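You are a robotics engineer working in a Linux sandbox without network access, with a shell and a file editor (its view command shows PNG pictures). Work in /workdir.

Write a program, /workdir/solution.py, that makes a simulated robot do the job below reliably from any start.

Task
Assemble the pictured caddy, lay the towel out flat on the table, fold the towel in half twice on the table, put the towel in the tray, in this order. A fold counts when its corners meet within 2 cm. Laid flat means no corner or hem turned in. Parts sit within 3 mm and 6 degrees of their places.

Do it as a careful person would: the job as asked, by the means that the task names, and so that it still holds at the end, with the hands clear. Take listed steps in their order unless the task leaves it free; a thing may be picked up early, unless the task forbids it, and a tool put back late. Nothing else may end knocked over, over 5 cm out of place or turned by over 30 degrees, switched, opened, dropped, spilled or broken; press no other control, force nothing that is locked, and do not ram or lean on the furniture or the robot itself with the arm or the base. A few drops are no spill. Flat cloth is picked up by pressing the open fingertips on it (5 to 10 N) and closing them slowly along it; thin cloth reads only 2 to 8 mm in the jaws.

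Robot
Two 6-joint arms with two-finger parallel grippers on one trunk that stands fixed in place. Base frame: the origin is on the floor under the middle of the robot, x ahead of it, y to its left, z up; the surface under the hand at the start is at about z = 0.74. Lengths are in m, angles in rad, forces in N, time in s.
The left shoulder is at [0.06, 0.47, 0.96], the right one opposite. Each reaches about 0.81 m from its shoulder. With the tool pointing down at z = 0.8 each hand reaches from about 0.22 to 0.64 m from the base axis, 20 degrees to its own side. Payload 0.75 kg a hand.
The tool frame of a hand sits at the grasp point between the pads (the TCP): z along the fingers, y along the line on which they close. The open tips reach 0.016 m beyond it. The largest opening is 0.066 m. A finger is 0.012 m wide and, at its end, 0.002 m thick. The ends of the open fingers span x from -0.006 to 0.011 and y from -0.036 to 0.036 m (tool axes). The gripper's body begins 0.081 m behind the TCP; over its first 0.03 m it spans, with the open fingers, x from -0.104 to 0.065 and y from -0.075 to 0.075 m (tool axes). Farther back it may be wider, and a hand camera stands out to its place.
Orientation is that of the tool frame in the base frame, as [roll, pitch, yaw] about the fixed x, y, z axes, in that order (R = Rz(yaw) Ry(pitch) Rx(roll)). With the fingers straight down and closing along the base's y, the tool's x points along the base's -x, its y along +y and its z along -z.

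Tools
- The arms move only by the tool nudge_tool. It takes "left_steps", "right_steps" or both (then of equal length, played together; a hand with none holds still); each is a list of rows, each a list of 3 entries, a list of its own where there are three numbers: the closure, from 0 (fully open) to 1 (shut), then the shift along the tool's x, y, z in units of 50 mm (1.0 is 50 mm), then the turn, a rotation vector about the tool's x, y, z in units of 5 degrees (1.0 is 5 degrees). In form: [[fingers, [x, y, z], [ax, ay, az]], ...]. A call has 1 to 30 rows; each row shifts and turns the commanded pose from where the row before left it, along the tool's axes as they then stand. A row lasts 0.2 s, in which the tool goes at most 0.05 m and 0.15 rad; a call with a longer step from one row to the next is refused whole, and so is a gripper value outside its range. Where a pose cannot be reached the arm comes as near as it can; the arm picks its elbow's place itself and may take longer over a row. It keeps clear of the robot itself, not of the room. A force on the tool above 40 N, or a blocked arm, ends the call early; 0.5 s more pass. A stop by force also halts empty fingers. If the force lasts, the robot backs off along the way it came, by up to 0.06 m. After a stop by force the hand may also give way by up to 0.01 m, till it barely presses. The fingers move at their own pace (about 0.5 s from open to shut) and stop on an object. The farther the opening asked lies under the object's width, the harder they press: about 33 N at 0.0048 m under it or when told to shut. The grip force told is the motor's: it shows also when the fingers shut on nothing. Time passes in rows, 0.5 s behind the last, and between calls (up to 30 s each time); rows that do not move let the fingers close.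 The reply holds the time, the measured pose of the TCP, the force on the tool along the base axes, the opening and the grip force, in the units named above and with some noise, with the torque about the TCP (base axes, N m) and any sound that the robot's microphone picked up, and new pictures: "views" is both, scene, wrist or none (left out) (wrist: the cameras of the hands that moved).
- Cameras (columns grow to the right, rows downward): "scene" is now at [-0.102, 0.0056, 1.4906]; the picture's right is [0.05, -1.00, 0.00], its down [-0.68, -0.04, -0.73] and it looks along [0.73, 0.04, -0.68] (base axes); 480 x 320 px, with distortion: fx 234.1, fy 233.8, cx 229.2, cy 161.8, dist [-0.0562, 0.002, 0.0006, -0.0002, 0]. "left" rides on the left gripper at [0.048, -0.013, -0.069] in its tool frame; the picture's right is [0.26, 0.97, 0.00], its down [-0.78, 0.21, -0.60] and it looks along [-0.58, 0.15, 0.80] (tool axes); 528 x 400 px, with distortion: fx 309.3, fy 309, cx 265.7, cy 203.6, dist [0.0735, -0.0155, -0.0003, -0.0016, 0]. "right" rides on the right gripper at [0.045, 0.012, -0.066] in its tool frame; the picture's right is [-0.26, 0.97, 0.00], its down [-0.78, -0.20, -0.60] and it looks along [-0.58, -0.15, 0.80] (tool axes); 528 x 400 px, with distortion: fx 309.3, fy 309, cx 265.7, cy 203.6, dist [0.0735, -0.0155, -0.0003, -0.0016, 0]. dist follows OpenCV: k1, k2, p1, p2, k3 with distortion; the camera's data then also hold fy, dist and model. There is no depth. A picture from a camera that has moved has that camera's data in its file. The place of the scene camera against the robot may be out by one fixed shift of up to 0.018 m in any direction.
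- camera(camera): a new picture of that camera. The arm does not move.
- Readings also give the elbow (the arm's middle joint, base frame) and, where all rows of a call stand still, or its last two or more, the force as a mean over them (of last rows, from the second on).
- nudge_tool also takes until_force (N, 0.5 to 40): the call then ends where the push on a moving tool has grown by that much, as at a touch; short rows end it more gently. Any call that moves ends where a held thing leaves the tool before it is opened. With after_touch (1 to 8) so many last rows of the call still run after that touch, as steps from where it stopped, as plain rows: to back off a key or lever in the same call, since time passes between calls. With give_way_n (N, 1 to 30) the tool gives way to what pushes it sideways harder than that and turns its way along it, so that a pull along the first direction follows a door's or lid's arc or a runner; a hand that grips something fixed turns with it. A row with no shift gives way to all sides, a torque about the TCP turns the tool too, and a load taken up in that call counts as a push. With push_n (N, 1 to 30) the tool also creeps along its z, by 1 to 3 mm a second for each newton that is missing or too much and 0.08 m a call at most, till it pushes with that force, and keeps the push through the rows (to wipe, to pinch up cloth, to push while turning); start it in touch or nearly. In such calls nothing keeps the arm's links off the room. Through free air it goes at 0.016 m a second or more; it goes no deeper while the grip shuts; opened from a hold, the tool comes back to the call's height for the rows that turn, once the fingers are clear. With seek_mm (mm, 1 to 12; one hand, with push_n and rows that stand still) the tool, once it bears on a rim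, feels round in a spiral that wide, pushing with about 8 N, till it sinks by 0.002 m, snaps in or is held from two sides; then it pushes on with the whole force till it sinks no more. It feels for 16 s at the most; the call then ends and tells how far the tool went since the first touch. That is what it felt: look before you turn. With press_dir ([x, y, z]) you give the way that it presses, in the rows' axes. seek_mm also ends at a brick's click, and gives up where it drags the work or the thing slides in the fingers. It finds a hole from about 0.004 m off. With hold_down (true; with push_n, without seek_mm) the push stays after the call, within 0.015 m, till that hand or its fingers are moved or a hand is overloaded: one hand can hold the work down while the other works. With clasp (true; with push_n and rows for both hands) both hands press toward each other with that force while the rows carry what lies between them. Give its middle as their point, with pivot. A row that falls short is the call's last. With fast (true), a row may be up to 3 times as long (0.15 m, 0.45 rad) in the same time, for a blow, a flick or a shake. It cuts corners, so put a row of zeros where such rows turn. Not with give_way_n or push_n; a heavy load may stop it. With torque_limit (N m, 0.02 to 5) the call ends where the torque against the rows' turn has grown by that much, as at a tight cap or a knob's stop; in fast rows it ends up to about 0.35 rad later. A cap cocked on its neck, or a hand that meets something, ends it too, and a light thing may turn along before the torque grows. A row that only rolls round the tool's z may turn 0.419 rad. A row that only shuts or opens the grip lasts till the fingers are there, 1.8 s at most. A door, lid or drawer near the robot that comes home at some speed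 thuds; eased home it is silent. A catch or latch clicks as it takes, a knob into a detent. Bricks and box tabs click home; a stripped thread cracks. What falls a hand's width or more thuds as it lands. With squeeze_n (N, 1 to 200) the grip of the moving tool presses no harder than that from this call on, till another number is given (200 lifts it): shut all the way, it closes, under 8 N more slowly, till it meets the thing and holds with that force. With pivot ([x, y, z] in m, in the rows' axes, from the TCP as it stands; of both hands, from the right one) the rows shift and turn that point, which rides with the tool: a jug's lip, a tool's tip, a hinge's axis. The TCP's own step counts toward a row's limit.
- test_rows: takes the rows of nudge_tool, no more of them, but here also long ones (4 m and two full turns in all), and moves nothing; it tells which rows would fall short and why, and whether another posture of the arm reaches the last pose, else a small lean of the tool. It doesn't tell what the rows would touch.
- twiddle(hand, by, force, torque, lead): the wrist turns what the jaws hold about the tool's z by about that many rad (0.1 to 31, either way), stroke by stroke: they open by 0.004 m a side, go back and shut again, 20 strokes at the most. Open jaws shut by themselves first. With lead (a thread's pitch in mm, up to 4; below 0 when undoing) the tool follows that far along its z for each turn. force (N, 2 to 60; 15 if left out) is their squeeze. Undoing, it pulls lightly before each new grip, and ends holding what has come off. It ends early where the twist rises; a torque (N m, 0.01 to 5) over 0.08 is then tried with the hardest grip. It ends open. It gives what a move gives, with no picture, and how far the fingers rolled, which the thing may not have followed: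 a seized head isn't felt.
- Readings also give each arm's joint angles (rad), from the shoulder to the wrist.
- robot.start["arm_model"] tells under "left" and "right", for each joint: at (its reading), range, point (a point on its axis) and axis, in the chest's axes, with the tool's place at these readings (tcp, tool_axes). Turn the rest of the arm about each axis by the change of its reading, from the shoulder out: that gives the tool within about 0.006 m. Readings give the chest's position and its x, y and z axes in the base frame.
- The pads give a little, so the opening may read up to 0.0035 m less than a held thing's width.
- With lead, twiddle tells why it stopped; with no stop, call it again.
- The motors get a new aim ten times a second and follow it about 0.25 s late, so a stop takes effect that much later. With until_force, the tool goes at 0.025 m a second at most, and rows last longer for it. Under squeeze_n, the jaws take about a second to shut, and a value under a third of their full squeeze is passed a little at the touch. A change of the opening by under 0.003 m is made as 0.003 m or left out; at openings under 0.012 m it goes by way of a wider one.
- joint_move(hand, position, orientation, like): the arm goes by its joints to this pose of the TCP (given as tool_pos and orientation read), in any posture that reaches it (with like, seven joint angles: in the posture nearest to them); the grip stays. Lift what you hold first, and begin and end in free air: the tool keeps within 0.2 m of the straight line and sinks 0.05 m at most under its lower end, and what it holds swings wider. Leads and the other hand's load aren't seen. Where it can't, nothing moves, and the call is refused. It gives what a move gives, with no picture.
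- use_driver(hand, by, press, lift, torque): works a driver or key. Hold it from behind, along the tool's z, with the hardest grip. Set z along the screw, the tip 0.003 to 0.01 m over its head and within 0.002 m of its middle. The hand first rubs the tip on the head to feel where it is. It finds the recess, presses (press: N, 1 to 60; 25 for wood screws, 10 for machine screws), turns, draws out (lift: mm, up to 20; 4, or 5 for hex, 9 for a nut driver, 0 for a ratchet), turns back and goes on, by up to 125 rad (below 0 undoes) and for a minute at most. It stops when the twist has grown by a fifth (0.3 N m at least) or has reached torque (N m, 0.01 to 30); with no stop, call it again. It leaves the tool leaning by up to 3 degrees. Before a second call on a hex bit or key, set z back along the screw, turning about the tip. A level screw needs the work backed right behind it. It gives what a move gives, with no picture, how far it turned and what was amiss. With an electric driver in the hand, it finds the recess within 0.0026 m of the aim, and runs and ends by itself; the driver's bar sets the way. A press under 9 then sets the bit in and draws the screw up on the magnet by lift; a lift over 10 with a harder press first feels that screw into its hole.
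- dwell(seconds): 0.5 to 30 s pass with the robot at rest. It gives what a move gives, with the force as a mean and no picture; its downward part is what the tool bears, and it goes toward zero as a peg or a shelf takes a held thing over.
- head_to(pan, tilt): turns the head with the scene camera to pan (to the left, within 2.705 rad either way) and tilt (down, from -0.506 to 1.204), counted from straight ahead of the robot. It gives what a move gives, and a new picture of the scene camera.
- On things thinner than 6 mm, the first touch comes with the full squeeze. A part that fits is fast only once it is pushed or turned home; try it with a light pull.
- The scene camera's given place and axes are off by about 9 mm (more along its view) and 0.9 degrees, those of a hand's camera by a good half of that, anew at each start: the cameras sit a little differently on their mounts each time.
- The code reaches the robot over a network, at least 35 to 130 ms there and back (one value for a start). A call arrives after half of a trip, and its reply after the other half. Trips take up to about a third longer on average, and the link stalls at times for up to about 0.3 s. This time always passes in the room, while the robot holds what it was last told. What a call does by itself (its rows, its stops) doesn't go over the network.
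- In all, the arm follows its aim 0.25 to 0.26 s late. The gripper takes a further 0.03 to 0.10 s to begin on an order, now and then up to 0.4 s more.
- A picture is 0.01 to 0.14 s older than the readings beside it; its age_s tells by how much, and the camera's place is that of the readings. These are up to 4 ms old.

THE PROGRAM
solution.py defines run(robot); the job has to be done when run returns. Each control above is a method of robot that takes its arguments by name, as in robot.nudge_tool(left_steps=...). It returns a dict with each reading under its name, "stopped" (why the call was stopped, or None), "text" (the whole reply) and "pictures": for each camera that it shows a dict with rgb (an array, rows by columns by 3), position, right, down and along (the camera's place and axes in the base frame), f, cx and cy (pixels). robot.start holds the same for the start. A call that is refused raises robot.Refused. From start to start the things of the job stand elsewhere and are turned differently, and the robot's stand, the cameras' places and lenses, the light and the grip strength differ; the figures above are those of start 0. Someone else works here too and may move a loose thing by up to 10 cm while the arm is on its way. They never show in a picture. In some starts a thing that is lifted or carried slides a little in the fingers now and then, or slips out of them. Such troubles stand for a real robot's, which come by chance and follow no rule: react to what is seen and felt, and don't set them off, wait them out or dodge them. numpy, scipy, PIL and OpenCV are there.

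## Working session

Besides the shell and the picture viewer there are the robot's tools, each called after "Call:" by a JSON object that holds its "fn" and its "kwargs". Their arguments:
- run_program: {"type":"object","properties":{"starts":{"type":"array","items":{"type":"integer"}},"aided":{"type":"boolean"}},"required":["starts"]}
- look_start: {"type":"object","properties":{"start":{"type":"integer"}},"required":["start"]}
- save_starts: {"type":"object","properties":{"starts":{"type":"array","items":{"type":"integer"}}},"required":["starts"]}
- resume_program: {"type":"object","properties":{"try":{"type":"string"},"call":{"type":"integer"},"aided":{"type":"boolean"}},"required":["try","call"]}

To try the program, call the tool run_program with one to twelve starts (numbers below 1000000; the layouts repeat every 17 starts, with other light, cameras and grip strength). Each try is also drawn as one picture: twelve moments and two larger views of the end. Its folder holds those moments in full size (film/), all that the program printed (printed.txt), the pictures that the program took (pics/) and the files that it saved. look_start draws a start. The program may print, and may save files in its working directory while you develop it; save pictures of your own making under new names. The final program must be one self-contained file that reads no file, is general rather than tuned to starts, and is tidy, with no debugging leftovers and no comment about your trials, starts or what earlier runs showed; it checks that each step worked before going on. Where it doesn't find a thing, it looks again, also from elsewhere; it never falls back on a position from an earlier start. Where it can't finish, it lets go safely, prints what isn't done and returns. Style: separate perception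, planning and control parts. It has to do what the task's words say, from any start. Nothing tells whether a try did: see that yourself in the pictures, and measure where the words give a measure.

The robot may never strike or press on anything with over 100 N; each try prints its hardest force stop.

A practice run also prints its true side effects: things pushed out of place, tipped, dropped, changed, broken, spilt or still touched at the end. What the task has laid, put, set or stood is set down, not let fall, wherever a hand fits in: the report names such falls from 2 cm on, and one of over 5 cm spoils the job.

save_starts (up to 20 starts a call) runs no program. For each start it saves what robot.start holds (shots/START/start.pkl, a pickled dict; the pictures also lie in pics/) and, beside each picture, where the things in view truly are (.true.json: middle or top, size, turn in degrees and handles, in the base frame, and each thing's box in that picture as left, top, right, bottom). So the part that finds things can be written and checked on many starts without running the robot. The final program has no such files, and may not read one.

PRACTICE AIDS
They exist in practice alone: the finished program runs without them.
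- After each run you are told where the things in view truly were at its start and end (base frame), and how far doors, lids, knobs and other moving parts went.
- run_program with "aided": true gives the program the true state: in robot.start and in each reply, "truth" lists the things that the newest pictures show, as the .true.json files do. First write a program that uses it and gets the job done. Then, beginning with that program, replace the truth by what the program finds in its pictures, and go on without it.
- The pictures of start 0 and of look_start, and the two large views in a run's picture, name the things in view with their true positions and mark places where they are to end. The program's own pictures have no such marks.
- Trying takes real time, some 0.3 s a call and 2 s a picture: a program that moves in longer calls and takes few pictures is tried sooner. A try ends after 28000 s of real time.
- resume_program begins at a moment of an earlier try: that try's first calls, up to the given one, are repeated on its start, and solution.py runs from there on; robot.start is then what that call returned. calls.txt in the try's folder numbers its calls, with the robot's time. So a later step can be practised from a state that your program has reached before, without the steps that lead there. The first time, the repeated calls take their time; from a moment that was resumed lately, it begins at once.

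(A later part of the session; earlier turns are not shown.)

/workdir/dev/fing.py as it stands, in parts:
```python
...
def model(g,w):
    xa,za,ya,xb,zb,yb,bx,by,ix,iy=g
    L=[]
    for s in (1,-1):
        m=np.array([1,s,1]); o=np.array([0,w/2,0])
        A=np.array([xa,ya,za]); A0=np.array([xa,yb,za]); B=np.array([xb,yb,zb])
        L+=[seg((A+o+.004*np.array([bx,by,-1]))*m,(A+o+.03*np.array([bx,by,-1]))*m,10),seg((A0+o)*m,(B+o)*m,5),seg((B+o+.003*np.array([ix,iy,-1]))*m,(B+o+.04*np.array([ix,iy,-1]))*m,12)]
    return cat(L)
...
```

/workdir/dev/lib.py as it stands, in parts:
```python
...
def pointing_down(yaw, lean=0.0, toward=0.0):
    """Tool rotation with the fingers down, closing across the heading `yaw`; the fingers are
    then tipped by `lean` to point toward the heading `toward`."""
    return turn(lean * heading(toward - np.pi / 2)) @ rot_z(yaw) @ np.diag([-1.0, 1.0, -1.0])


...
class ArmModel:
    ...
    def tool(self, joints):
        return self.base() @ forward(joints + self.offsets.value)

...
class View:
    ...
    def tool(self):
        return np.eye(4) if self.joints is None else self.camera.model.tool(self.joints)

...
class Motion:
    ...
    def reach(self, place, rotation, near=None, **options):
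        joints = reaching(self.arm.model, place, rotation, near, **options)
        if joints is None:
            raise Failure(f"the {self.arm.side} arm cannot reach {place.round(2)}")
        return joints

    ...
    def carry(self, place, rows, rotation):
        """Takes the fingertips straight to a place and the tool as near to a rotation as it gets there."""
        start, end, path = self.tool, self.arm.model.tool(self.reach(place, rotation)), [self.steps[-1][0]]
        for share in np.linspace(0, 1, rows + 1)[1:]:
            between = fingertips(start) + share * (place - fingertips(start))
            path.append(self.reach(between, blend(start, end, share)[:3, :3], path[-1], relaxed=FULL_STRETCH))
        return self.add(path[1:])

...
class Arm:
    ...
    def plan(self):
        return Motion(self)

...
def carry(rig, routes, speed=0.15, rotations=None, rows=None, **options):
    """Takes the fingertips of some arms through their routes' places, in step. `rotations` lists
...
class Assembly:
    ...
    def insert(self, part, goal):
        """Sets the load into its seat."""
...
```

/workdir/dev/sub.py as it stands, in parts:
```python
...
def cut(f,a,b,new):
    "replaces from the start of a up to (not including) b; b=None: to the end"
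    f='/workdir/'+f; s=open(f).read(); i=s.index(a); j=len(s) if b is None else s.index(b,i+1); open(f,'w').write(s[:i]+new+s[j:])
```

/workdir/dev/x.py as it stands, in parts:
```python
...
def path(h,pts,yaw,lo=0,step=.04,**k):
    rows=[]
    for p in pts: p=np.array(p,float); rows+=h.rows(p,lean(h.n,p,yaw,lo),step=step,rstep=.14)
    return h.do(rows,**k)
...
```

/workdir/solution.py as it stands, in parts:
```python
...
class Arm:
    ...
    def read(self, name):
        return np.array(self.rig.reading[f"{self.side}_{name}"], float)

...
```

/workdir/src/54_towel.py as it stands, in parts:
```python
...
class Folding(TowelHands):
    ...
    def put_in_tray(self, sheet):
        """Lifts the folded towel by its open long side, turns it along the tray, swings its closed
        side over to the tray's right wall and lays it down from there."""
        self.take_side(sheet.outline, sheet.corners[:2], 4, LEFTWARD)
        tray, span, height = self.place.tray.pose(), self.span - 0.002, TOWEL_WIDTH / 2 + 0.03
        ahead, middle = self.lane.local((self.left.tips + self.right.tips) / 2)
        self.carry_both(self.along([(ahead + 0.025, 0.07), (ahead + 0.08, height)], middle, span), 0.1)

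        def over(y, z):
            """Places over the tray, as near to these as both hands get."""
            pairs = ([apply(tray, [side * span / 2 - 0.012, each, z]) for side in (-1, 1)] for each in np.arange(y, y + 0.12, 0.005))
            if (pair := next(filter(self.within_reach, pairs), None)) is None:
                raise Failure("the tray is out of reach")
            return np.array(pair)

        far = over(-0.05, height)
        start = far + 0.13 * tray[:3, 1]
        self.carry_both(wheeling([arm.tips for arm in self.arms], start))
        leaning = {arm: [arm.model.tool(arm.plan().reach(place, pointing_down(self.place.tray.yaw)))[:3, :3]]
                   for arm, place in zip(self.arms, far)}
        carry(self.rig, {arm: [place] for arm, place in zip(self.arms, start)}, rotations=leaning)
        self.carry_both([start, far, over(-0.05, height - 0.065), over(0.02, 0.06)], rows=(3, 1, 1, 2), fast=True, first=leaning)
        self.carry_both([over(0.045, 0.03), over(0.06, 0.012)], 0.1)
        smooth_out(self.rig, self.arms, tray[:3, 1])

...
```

```bash
cd /workdir && cat src/40_control.py; cat dev/exp/w7.py dev/wrap.py dev/tw.py dev/ex.py dev/fake.py
```

```text
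# ======================================================================================
# Control: moving the soft arms exactly, gripping, taking pictures
# ======================================================================================

ROW_TIME = 0.2
FRICTION = np.array([3.3, 17.0, 9.0, 3.5, 4.3, 4.5]) * 1e-3    # how far each joint trails its command
COMPLIANCE = np.array([2.1, 2.4, 1.1, 3.5, 3.5, 3.5]) * 1e-3   # rad that a joint gives per N m


def sag(joints, force):
    """How far the joints give under the arm's weight and a force on the tool."""
    axes, pivots = joint_axes(joints)
    (_, _, tool), (elbow, wrist, tcp) = links(joints)
    loads = [(elbow / 2, -11.0 * UP, 2), ((elbow + wrist) / 2, -12.4 * UP, 3),
             (wrist + 0.08 * tool[:, 2], -11.0 * UP, 6), (tcp, force, 6)]
    torques = np.zeros(6)
    for place, load, carried_by in loads:
        torques[:carried_by] += (np.cross(place - pivots, load) * axes).sum(1)[:carried_by]
    return COMPLIANCE * torques


class Motion:
    """A planned run of one arm: for each row the joint angles, opening and force of pressing."""

    def __init__(self, arm):
        self.arm = arm
        self.steps = [(arm.joints, arm.opening, arm.press)]

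    @property
    def tool(self):
        return self.arm.model.tool(self.steps[-1][0])

    def add(self, path, opening=None, press=None):
        _, old_opening, old_press = self.steps[-1]
        opening = old_opening if opening is None else opening
        press = old_press if press is None else press
        for share, joints in zip(np.linspace(0, 1, len(path) + 1)[1:], path):
            self.steps.append((joints, old_opening + share * (opening - old_opening),
                               old_press + share * (press - old_press)))
        return self

    def rows_to(self, target, speed):
        distance, angle = separation(self.tool, target)
        return max(1, int(np.ceil(max(distance / speed, angle / 0.6) / ROW_TIME)))

    def line(self, target, speed=0.15, rows=None, **changes):
        """Goes on to a pose along a straight line."""
        start, path = self.tool, [self.steps[-1][0]]
        rows = rows or self.rows_to(target, speed)
        for share in np.linspace(0, 1, rows + 1)[1:]:
            joints = self.arm.model.solve(blend(start, target, share), path[-1])
            if joints is None:
                raise Failure(f"the {self.arm.side} arm cannot reach {target[:3, 3].round(2)}")
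            path.append(joints)
        return self.add(path[1:], **changes)

    def shift(self, shift, speed=0.15, **options):
        return self.line(shifted(self.tool, shift), speed, **options)

    def swing(self, joints, speed=0.2, **changes):
        """Goes on to a posture by turning all joints evenly."""
        start = self.steps[-1][0]
        tools = [forward(q) for q in np.linspace(start, joints, 9)]
        distance, angle = np.sum([separation(a, b) for a, b in zip(tools, tools[1:])], 0)
        rows = int(np.ceil(max(distance / speed, angle / 0.6, np.abs(joints - start).max() / 0.9, 0.01) / ROW_TIME))
        return self.add(np.linspace(start, joints, rows + 1)[1:], **changes)

    def reach(self, place, rotation, near=None, **options):
        joints = reaching(self.arm.model, place, rotation, near, **options)
        if joints is None:
            raise Failure(f"the {self.arm.side} arm cannot reach {place.round(2)}")
        return joints

    def turn_to(self, place, rotation):
        """The angle through which the tool turns on its way to a place."""
        return separation(self.tool, self.arm.model.tool(self.reach(place, rotation)))[1]

    def carry(self, place, rows, rotation):
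        """Takes the fingertips straight to a place and the tool as near to a rotation as it gets there."""
        start, end, path = self.tool, self.arm.model.tool(self.reach(place, rotation)), [self.steps[-1][0]]
        for share in np.linspace(0, 1, rows + 1)[1:]:
            between = fingertips(start) + share * (place - fingertips(start))
            path.append(self.reach(between, blend(start, end, share)[:3, :3], path[-1], relaxed=FULL_STRETCH))
        return self.add(path[1:])

    def goto(self, tool, speed=0.25, **changes):
        """Swings to the posture for a pose."""
        joints = self.arm.model.solve(tool)
        if joints is None:
            raise Failure(f"the {self.arm.side} arm cannot reach {tool[:3, 3].round(2)}")
        return self.swing(joints, speed, **changes)

    def wait(self, rows, **changes):
        return self.add([self.steps[-1][0]] * rows, **changes)

    def commands(self):
        """Poses to command, which lead the planned ones by the joints' friction and sag."""
        commands = []
        for (before, _, _), (joints, opening, press) in zip(self.steps, self.steps[1:]):
            loaded = sag(joints, press * UP)
            effort = joints - before + np.clip(sag(joints, 0 * UP) - loaded, -5e-4, 5e-4)
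            lead = FRICTION * np.clip(effort / 5e-4, -1, 1)
            commands.append((self.arm.model.shoulder @ forward(joints + lead - loaded), opening))
        return commands


class Arm:
    """One arm with its gripper and camera."""

    def __init__(self, rig, side):
        self.rig, self.side = rig, side
        self.model = ArmModel(side)
        self.camera = Camera(rig.reading["pictures"][side], self.model, self.joints, self.width)
        self.opening, self.press = OPENING, 0.0
        self.command = None

    def read(self, name):
        return np.array(self.rig.reading[f"{self.side}_{name}"], float)

    @property
    def joints(self):
        stated = pose(Rotation.from_euler("xyz", self.read("orientation")).as_matrix(), self.read("tool_pos"))
        angles = self.read("joint angles")[[0, 1, 3, 4, 5, 6]]
        if self.side == "left":
            angles *= [-1, 1, 1, -1, 1, -1]
        exact = backward(inverse(self.model.shoulder) @ stated, angles, 0.605)
        return angles if exact is None or np.abs(exact - angles).max() > 0.05 else exact

    @property
    def tool(self):
        return self.model.tool(self.joints)

    @property
    def width(self):
        return float(self.read("grip_width"))

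    @property
    def tips(self):
        return fingertips(self.tool)

    @property
    def holds(self):
        return self.opening == 0 and self.width > 0.001

    def plan(self):
        return Motion(self)

    def take_over(self):
        """Makes the commanded pose known by commanding the pose at which the arm stands."""
        joints = self.joints
        self.command = self.model.shoulder @ forward(joints - sag(joints, 0 * UP))
        angles = Rotation.from_matrix(self.command[:3, :3]).as_euler("xyz")
        self.rig.call("joint_move", hand=self.side, position=self.command[:3, 3].tolist(),
                      orientation=angles.tolist(), like=self.read("joint angles").tolist())

    def row(self, command, opening):
        step = inverse(self.command) @ command
        rotation = turn_vector(step[:3, :3])
        self.command = self.command @ pose(turn(rotation), step[:3, 3])
        return [float(np.clip(1 - opening / OPENING, 0, 1)), (step[:3, 3] / 0.05).tolist(),
                (rotation / np.radians(5)).tolist()]

    def settle(self, target, tolerance=0.0007):
        """Corrects what is left of the way to a pose."""
        for _ in range(3):
            distance, angle = separation(self.tool, target)
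            if distance < tolerance and angle < 15 * tolerance:
                return
            self.rig.play(self.plan().line(target, 0.05))

    def land(self, target):
        """Comes straight down to a pose again and again, each time allowing for the last miss, till it is met."""
        aim = target
        for _ in range(4):
            error = (self.tool - target)[:3, 3] * [1, 1, 0]
            if length(error) < 0.0006:
                return
            aim = shifted(aim, -error)
            self.rig.play(self.plan().shift(0.005 * UP, rows=2).line(shifted(aim, 0.005 * UP), rows=2).line(aim, rows=3))

    def view(self, picture):
        return View(self.camera, picture, self.joints, self.width)

    def look(self):
        return self.view(self.rig.call("camera", camera=self.side)["pictures"][self.side])


class Rig:
    """The robot: both arms and the scene camera."""

    def __init__(self, robot):
        self.robot = robot
        self.reading = dict(robot.start)
        self.camera = Camera(self.reading["pictures"]["scene"])
        self.left, self.right = Arm(self, "left"), Arm(self, "right")

    def call(self, tool, **arguments):
        try:
            reply = getattr(self.robot, tool)(**arguments)
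        except self.robot.Refused as refusal:
            raise Failure(f"{tool} was refused: {refusal}") from refusal
        self.reading.update(reply)
        return reply

    def look(self):
        return View(self.camera, self.call("camera", camera="scene")["pictures"]["scene"])

    def aim_head(self):
        self.camera = Camera(self.call("head_to", pan=0.0, tilt=0.85)["pictures"]["scene"])

    def grip(self, arms, opening, rows, **options):
        """Opens or shuts the fingers evenly over some rows, while the arms keep still."""
        steps = {}
        for arm in arms:
            openings = np.linspace(max(arm.opening, arm.width), opening, rows + 1)[1:].clip(0, OPENING)
            steps[f"{arm.side}_steps"] = [[1 - float(each) / OPENING, [0, 0, 0], [0, 0, 0]] for each in openings]
            arm.opening = opening
        if self.call("nudge_tool", **steps, **options)["stopped"]:
            self.call("nudge_tool", **{side: own[-1:] for side, own in steps.items()}, **options)
            for arm in arms:
                arm.command, arm.press = None, 0.0

    def play(self, *motions, look=False, **options):
        """Runs the motions of one or both arms together; with `look`, returns their views."""
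        count = max(len(motion.steps) for motion in motions)
        tracks = []
        for motion in motions:
            if motion.arm.command is None:
                motion.arm.take_over()
            commands = motion.wait(count + 1 - len(motion.steps)).commands()
            tracks.append(commands[:-1] + commands[-2:-1] * 2 + commands[-1:])
        rows = {motion.arm: [] for motion in motions}
        for aims in zip(*tracks):
            starts = [arm.command for arm in rows]
            gaps = np.array([separation(start, aim) for start, (aim, _) in zip(starts, aims)])
            parts = max(1, int(np.ceil((gaps / [0.049, 0.147]).max() / (3 if options.get("fast") else 1))))
            for part in range(1, parts + 1):
                for arm, start, (aim, opening) in zip(rows, starts, aims):
                    rows[arm].append(arm.row(blend(start, aim, part / parts), opening))
        for motion in motions:
            _, motion.arm.opening, motion.arm.press = motion.steps[-1]
        total = len(rows[motions[0].arm])
        for first in range(0, total, 30):
            steps = {f"{arm.side}_steps": own[first:first + 30] for arm, own in rows.items()}
            if look and first + 30 >= total:
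                options["views"] = "wrist"
            reply = self.call("nudge_tool", **steps, **options)
            if reply["stopped"] or "out of reach" in reply["text"]:
                for arm in rows:
                    arm.command, arm.press = None, 0.0
                raise Stopped(f"a move ended early: {reply['stopped'] or 'it fell short'}")
        return [arm.view(reply["pictures"][arm.side]) for arm in rows] if look else None
def over(F,arm,target,off):
    F.rig.grip([arm],OPENING,1); peek(arm,point(target,TABLE),np.array(off)); 
@guarded
def run(robot):
    LIMIT[1]=2500
    rig,w=setup(robot); S=Spreading(w); F=Folding(w); L,R=F.arms
    BITES[1]=[Bite(.03,.03,0,.001),Bite(.038,.03,0,.001),Bite(.03,.08,0,.001)][w.number%3]; note('bite',BITES[1])
    sheet=S.lay_flat(); spread('FLAT')
    over(F,L,sheet.corners[2:].mean(0),[-.1,0,.33])
    F.fold(sheet,1); sheet=Sheet(F.survey()); spread('HALF')
    over(F,L,sheet.corners[2:].mean(0),[-.05,0,.33])
    F.turn_strip(sheet); sheet=Sheet(F.survey()); spread('TURNED')
    F.fold(sheet,2); sheet=Sheet(F.survey()); spread('QUARTER')
    over(F,L,sheet.corners[2:].mean(0),[-.03,0,.2])
    F.turn_packet(sheet); sheet=Sheet(F.survey()); spread('PACKET')
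    F.put_in_tray(sheet); w.rest(L,R); corners(w,'tray'); spread('TRAY')
    over(F,R,w.tray.place,[-.1,-.05,.28]); w.rest(L,R)
import pickle, time, traceback, os
np.set_printoptions(precision=4,suppress=True,linewidth=200)
def note(*a):
    with open('notes.txt','a') as f: print(*a,file=f)
LIMIT=[1e9,1e9]; T0=time.time()
class Log:
    def __init__(s,robot):
        s.r=robot; s.Refused=robot.Refused; s.start=robot.start; s.n=0; s.truth={}; s.f=open('log.pkl','wb'); s.put('start',{},robot.start)
    def put(s,n,k,r):
        pickle.dump((n,k,r),s.f); s.f.flush()
        for t in r.get('truth',[]): s.truth[t['name']]=t
    def __getattr__(s,n):
        def f(**k):
            t=time.time(); r=getattr(s.r,n)(**k); r['wall']=time.time()-t; s.n+=1; s.put(n,k,r)
            if r.get('t',0)>LIMIT[0] or time.time()-T0>LIMIT[1]: raise RuntimeError('time limit')
            if r.get('stopped'): note('  stop #',s.n,r['stopped'][:70])
            return r
        return f
def guarded(fn):
    def run(robot):
        cv2.setNumThreads(1); t=time.time()
        try: fn(Log(robot))
        except Exception as e: note(traceback.format_exc()); print('EXC',repr(e)[:100])
        note('wall',round(time.time()-t),'cpu',round(time.process_time()))
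    return run
def unknowns_of(rig): return rig.left.model.unknowns+rig.right.model.unknowns+[rig.camera.mount]
def save_state(w,key):
    rig=w.rig; pickle.dump(([u.value for u in unknowns_of(rig)],[b.pose() for b in (w.tray,w.near_edge,w.left_edge)],w.toMine,rig.camera.seat,rig.camera.wood),open(key,'wb'))
def load_state(w,key):
    rig=w.rig; vals,poses,w.toMine,rig.camera.seat,rig.camera.wood=pickle.load(open(key,'rb'))
    for u,v in zip(unknowns_of(rig),vals): u.value[:]=v
    w.tray,w.near_edge,w.left_edge=[Body(s,p) for s,p in zip((TRAY,TABLE_EDGE,TABLE_EDGE),poses)]
def setup(robot,fresh=False):
    global W
    num=os.getcwd().split('start')[-1]; key='/workdir/dev/cache/h%s.pkl'%num; k0='/workdir/dev/cache/start_%s.pkl'%num; now=robot.start
    if now['t']>0: robot.start=pickle.load(open(k0,'rb'))
    else: pickle.dump(now,open(k0,'wb'))
    rig=Rig(robot); W=w=Workplace(rig); rig.reading.update(now); w.number=int(num)
    for a in (rig.left,rig.right): a.opening=0. if a.read('gripper_force')>3 or a.width<.001 else min(a.width+.0003,OPENING)
    if os.path.exists(key) and not fresh:
        if now['t']==0: rig.aim_head(); w.rest(rig.left,rig.right)
        load_state(w,key); w.leaflet=Body(LEAFLET,pickle.load(open(key+'l','rb'))) if os.path.exists(key+'l') else spot_leaflet(rig.look())
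    else:
        w.calibrate(); note('cal',[round(b.support,2) for b in (w.tray,w.near_edge,w.left_edge)])
        R=rot_z(w.near_edge.yaw-np.pi); w.toMine=np.eye(4); t=robot.truth.get('tray') or robot.truth.get('towel tray')
        if t: w.toMine=pose(R,w.tray.place-R@point(t.get('centre') or t['top'],TABLE))
        save_state(w,key); pickle.dump(w.leaflet.pose(),open(key+'l','wb'))
    return rig,w
def corners(w,tag='',look=True):
    if 'towel' not in w.rig.robot.truth: return note(tag,'#',w.rig.robot.n)
    if look: w.rig.look()
    t=w.rig.robot.truth['towel']; c=apply(w.toMine,t['own_corners'])
    note(tag,'#',w.rig.robot.n,'t',round(w.rig.reading['t']),((c-[0,0,TABLE])*1000).round().astype(int).tolist(),'open',t.get('lies_open'),'top',t['top_z'])
    return c
def after(owner,name,fn):
    old=owner[name] if isinstance(owner,dict) else getattr(owner,name)
    def new(*a,**k):
        r=old(*a,**k); fn(r,*a,**k); return r
    if isinstance(owner,dict): owner[name]=new
    else: setattr(owner,name,new)
mm=lambda x:np.round(np.array(x)*1000).astype(int).tolist()
def truec(): return apply(W.toMine,W.rig.robot.truth['towel']['own_corners']) if 'towel' in W.rig.robot.truth else np.zeros((4,3))
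def _pinched(r,rig,poses,layers=1):
    rig.look(); c=truec()
    for a,T in poses.items():
        a.look(); d=c-a.tips; k=np.linalg.norm(d,axis=1).argmin()
        note('  pinch #',rig.robot.n,a.side[0],layers,'at',mm(fingertips(T)[:2]),'ax',round(np.degrees(bearing(T[:3,1]))),'lean',round(np.degrees(np.arccos(min(1,-T[2,2])))),'w',a.width,'c',k,mm(d[k]),[mm(x) for j,x in enumerate(d) if j!=k and length(x)<.06])
after(globals(),'pinch',_pinched)
after(Sheet,'__init__',lambda r,s,o:o.area>.03 and s.flaw<.035 and note('  sheet',mm(s.sides),'yaw',round(np.degrees(s.yaw)),'flaw',mm(s.flaw),'blunt',mm([t.bluntness for t in s.tips]),'ang',[round(np.degrees(t.angle)) for t in s.tips],'area',round(o.area/TOWEL_LENGTH/TOWEL_WIDTH,2)))
after(Hem,'__init__',lambda r,s,o,y:s.length>.3 and note('  hem',mm(s.length),'wav',mm(s.waviness),[round(np.degrees(t.angle)) for t in s.tips],s.neat,'area',round(o.area/TOWEL_LENGTH/TOWEL_WIDTH,2)))
after(globals(),'uppermost_peak',lambda r,*a:note('  left peak on top #',W.rig.robot.n,r))
after(TowelHands,'survey',lambda r,s:corners(W,'survey',False))
after(Spreading,'trail',lambda r,s:(corners(W,'trail',False),note('  tail',mm(s.lane.local(r[0].place)),'dist',mm(length(r[0].place-s.left.tips[:2])),'angle',round(np.degrees(r[0].angle)))))
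after(Spreading,'lay_diagonal',lambda r,s,m:corners(W,'diagonal',False))
after(Spreading,'upper_peak',lambda r,s,o:note('  peak',mm(r.place),round(np.degrees(r.angle))))
after(Spreading,'free_corner',lambda r,s,o:note('  free',mm(r[0].place),round(np.degrees(r[0].angle)),round(r[0].roughness*1000,1)))
def report(f): note('RETRY #',W.rig.robot.n,f,'<-',' '.join(x.name for x in traceback.extract_tb(f.__traceback__) if x.name!='new'))
after(Spreading,'fling_flat',lambda r,s,x:note('MOVE fling',mm(x)))
after(Spreading,'turn_hem_in',lambda r,s,x:note('MOVE turn',mm(x)))
_so=smooth_out
def smooth_out(rig,arms,out):
    corners(W,'  before wipe'); note('   tips',[mm(a.tips-[0,0,TABLE]) for a in arms]); _so(rig,arms,out)
def spread(tag):
    c=truec(); D=np.linalg.norm(c[:,None]-c[None],axis=2); note(tag,'#',W.rig.robot.n,'t',round(W.rig.reading['t']),'01,23',mm([D[0,1],D[2,3]]),'max',mm(D.max()),W.rig.robot.truth.get('towel',{}).get('lies_open'))
def tc(w): w.rig.look(); return apply(w.toMine,w.rig.robot.truth['towel']['own_corners'])
def slide(rig,moves,z,press=0,speed=.04):
    ms=[]; P={}
    for a,(p,q,ax) in moves.items():
        P[a]=T=pinch_pose(a.model,[(cost,p,way) for cost,way in swerves(ax,1.2)],TABLE+z)
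        ms.append(a.plan().goto(shifted(T,.04*UP),opening=0.0).line(T,.05).wait(1,press=press).wait(1))
    rig.play(*ms)
    note('   down',[(mm(a.tips-[0,0,TABLE]),float(a.read('mean force')[2])) for a in moves])
    rig.play(*[a.plan().line(shifted(P[a],point(q-p,0)),speed) for a,(p,q,ax) in moves.items()])
    note('   end',[(mm(a.tips-[0,0,TABLE]),float(a.read('ft_force')[2])) for a in moves])
    rig.play(*[a.plan().wait(1,press=0).shift(.06*UP,opening=.03) for a in moves])
def peek(a,target,off,roll=None):
    for r in ([roll] if roll is not None else [0,.5,-.5,1,-1,1.5,-1.5,2,-2]):
        T=gaze(a.camera.pose(),target+off,target,r)
        if comfortable(a.model.solve(T)): return a.rig.play(a.plan().goto(T,opening=a.opening and OPENING),look=True)[0]
    note('no peek')
# kinematic dry run: a robot that reaches every command exactly, to test planning code without the simulator
from d import *
import lib
OLD=Arm.joints,Arm.width,Arm.read
def dry(run,call=None):
    Arm.joints,Arm.width,Arm.read=OLD
    rig,V,T=load(run); w=rig.w; J={a:resting_posture(a.side) for a in (rig.left,rig.right)}
    Arm.joints=property(lambda s:J[s]); Arm.width=property(lambda s:max(.002,s.opening)); Arm.read=lambda s,n:np.array([0,0,20.])
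    def play(*ms,look=False,**o):
        for m in ms:
            Q=np.array([s[0] for s in m.steps]); jump=np.abs(np.diff(Q,axis=0)).max()
            if jump>(.6 if o.get('fast') else .3): print('   jump',m.arm.side,round(jump,2),(i:=np.abs(np.diff(Q,axis=0)).max(1).argmax()),len(Q),Q[i].round(2),Q[i+1].round(2),fingertips(m.arm.model.tool(Q[i])))
            J[m.arm],m.arm.opening,m.arm.press=m.steps[-1]
        rig.time+=max(len(m.steps) for m in ms)*.2+1
        return [None]*len(ms)
    def grip(arms,op,rows,**o):
        for a in arms: a.opening=op
    rig.play=play; rig.grip=grip; rig.time=0; rig.J=J; rig.look=lambda:None
    return rig,w
class Rect:
    "stands for an outline: a rectangle"
    def __init__(s,c): s.c=np.array(c)[:,:2]; s.poly=np.float32(s.c*1000)
    def border(s,inner,inward):
        P=inner[:2]+np.arange(.02,-.07,-.001)[:,None]*heading(inward)[:2]; k=[i for i,p in enumerate(P) if cv2.pointPolygonTest(s.poly,tuple(p*1000),False)>0]
        return P[k[-1]] if k else inner[:2]
    def corner(s,near,*a): return s.c[np.linalg.norm(s.c-near[:2],axis=1).argmin()]
    def edge(s,m,o,*a): return m[:2],heading(o+np.pi/2)[:2]
def sheet(lane,a0,a1,c0,c1):
    class S: pass
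    s=S(); s.corners=np.array([lane.at(*p)[:2] for p in ((a0,c1),(a0,c0),(a1,c0),(a1,c1))]); s.yaw=lane.yaw; s.sides=np.array([c1-c0,a1-a0]*2); s.outline=Rect(s.corners); return s
if __name__=='__main__':
    for n in (sys.argv[1:] or (0,1,2,3,4,5,8,16)):
        rig,w=dry(f'026_start{n}'); S=Spreading(w); F=Folding(w); L,R=rig.left,rig.right; lane=S.lane; print('==',n)
        cur=[None]; Arm.width=property(lambda s:max(.0045,s.opening))
        def closely(s,poses):
            rig.play(*[a.plan().swing(backed_off(a.model,T,.12),.25,opening=OPENING) for a,T in poses.items()]); return [cur[0]]*len(poses)
        TowelHands.look_closely=closely; lib.Outline=lambda *a:type('O',(),{'far_corners':lambda s,g,y:g})(); Folding.outline=lambda s:cur[0]
        def step(name,f):
            try: f(); print('  ',name,'ok',round(rig.time),[(lane.local(a.tips).round(3).tolist(),round(np.degrees(np.arccos(min(1,-a.tool[2,2]))))) for a in (L,R)])
            except Failure as e: print('  ',name,'FAIL',e)
        def rest():
            w.rest(L,R); L.opening=R.opening=OPENING
        s=sheet(lane,.06,.3,0,.468); cur[0]=s.outline
        step('side',lambda:S.take_side(s.outline,s.corners[:2])); step('fling',lambda:S.fling_flat(.43)); rest()
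        S.take_side(s.outline,s.corners[:2]); step('hem',lambda:S.turn_hem_in(.43)); rest()
        s=sheet(lane,.035,.365,0,.468); cur[0]=s.outline; step('fold1',lambda:F.fold(s,1)); rest()
        s=sheet(lane,.035,.2,0,.468); step('turn',lambda:F.turn_strip(s))
        c=lane.local(R.tips)[1]-.047
        rest(); s=sheet(lane,.03,.498,c,c+.165); cur[0]=s.outline; step('fold2',lambda:F.fold(s,2))
        far=lane.local(R.tips)[0]; s=sheet(lane,far-.234,far,c,c+.165); rest(); step('packet',lambda:F.turn_packet(s)); rest()
        s=sheet(lane,.04,.21,.037,.272); cur[0]=s.outline; step('tray',lambda:F.put_in_tray(s)); print('     in tray',[apply(inverse(w.tray.pose()),a.tips).round(3) for a in (L,R)]); rest()
```

```bash
cd /workdir && cat dev/sub.py dev/r.sh dev/build.py && python3 - <<'E'
import sys; sys.path.insert(0,'dev')
from sub import *
cut('src/54_towel.py','        leaning = {arm: [arm.model.tool(arm.plan().reach(place, pointing_down','        carry(self.rig, {arm: [place] for arm, place in zip(self.arms, start)}','''        leaning = {arm: [arm.model.tool(arm.plan().reach(place, pointing_down(self.place.tray.yaw)))[:3, :3]]
                   for arm, place in zip(self.arms, (start + far) / 2)}
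''')
E
python3 dev/build.py; dev/r.sh fake 0 1 2 3 4 5 8 16 | grep -E '==|tray|FAIL|jump' | cut -c1-220
```

```text
def sub(f,a,b,n=1):
    f='/workdir/'+f; s=open(f).read(); assert s.count(a)>=1,(f,a); open(f,'w').write(s.replace(a,b) if n==0 else s.replace(a,b,n))
def cut(f,a,b,new):
    "replaces from the start of a up to (not including) b; b=None: to the end"
    f='/workdir/'+f; s=open(f).read(); i=s.index(a); j=len(s) if b is None else s.index(b,i+1); open(f,'w').write(s[:i]+new+s[j:])
#!/bin/bash
cd /workdir; f=$1; shift; python3 dev/$f.py "$@"
# build.py final  -> solution.py from src/ ; build.py NAME -> library + dev/exp/NAME.py (dev wrapper)
import sys,glob
src=[open(f).read().strip('\n') for f in sorted(glob.glob('/workdir/src/*.py'))]
lib='\n\n\n'.join(src)+'\n'
open('/workdir/dev/lib.py','w').write(lib)
if len(sys.argv)>1:
    if sys.argv[1]=='final': open('/workdir/solution.py','w').write(lib)
    else:
        open('/workdir/solution.py','w').write(lib+'\n\n'+open('/workdir/dev/wrap.py').read()+'\n'+open('/workdir/dev/tw.py').read()+'\n'+open('/workdir/dev/ex.py').read()+'\n'+open('/workdir/dev/cw.py').read()+'\n'+open(f'/workdir/dev/exp/{sys.argv[1]}.py').read())
== 0
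   jump left 0.5 0 11 [-0.83  0.28  2.37  0.75  0.35  0.04] [-0.75  0.24  2.3   0.32  0.44  0.55] [0.316 0.267 0.759]
   tray ok 182 [([0.132, -0.113], 26), ([0.317, -0.132], 8)]
     in tray [array([-0.105,  0.085,  0.074]), array([0.081, 0.085, 0.074])]
== 1
   jump left 0.44 0 11 [-0.62  0.33  2.28  0.56  0.36  0.34] [-0.56  0.31  2.19  0.17  0.5   0.78] [0.369 0.289 0.759]
   tray ok 183 [([0.125, -0.119], 29), ([0.308, -0.076], 31)]
     in tray [array([-0.106,  0.085,  0.074]), array([0.082, 0.085, 0.074])]
== 2
   jump left 0.38 0 11 [-0.94  0.35  2.24  0.66  0.55 -0.1 ] [-0.85  0.3   2.2   0.41  0.57  0.28] [0.316 0.254 0.759]
   tray ok 183 [([0.071, -0.099], 19), ([0.262, -0.098], 1)]
     in tray [array([-0.108,  0.085,  0.074]), array([0.084, 0.085, 0.074])]
== 3
   jump left 0.46 0 4 [0.07 0.19 2.6  0.77 0.41 0.87] [0.17 0.06 2.61 0.4  0.45 1.33] [0.288 0.551 0.754]
   jump left 0.59 0 11 [-0.66  0.23  2.51  0.9   0.4   0.  ] [-0.54  0.17  2.45  0.41  0.43  0.6 ] [0.319 0.355 0.759]
   tray ok 182 [([0.144, -0.072], 4), ([0.325, -0.125], 28)]
     in tray [array([-0.106,  0.085,  0.074]), array([0.082, 0.085, 0.074])]
== 4
   jump left 0.38 0 4 [0.01 0.17 2.6  0.73 0.39 0.94] [0.09 0.04 2.61 0.42 0.46 1.32] [0.289 0.535 0.754]
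   jump left 0.61 0 11 [-0.69  0.22  2.5   0.92  0.34 -0.1 ] [-0.6   0.17  2.43  0.45  0.41  0.51] [0.318 0.341 0.759]
   tray ok 184 [([0.068, -0.095], 2), ([0.258, -0.071], 21)]
     in tray [array([-0.108,  0.085,  0.074]), array([0.084, 0.085, 0.074])]
== 5
   jump right 0.31 3 12 [0.96 0.86 1.04 0.   1.12 2.51] [0.95 0.99 0.73 0.01 1.42 2.51] [0.387 0.014 0.797]
   tray ok 182 [([0.162, -0.067], 42), ([0.35, -0.101], 25)]
     in tray [array([-0.108,  0.12 ,  0.074]), array([0.084, 0.12 , 0.074])]
== 8
   jump left 0.53 0 11 [-0.73  0.27  2.41  0.71  0.36  0.08] [-0.65  0.23  2.32  0.24  0.47  0.61] [0.325 0.289 0.759]
   tray ok 183 [([0.11, -0.107], 19), ([0.296, -0.074], 19)]
     in tray [array([-0.106,  0.085,  0.074]), array([0.082, 0.085, 0.074])]
== 16
   jump left 0.32 0 11 [-0.86  0.45  2.05  0.6   0.5   0.22] [-0.8   0.43  1.97  0.32  0.6   0.54] [0.369 0.199 0.759]
   tray ok 181 [([0.111, -0.082], 41), ([0.298, -0.104], 10)]
     in tray [array([-0.106,  0.12 ,  0.074]), array([0.082, 0.12 , 0.074])]
```

```bash
cd /workdir && python3 dev/build.py w7 && python3 -c "import ast;ast.parse(open('solution.py').read())"
```

```text
(no output)
```

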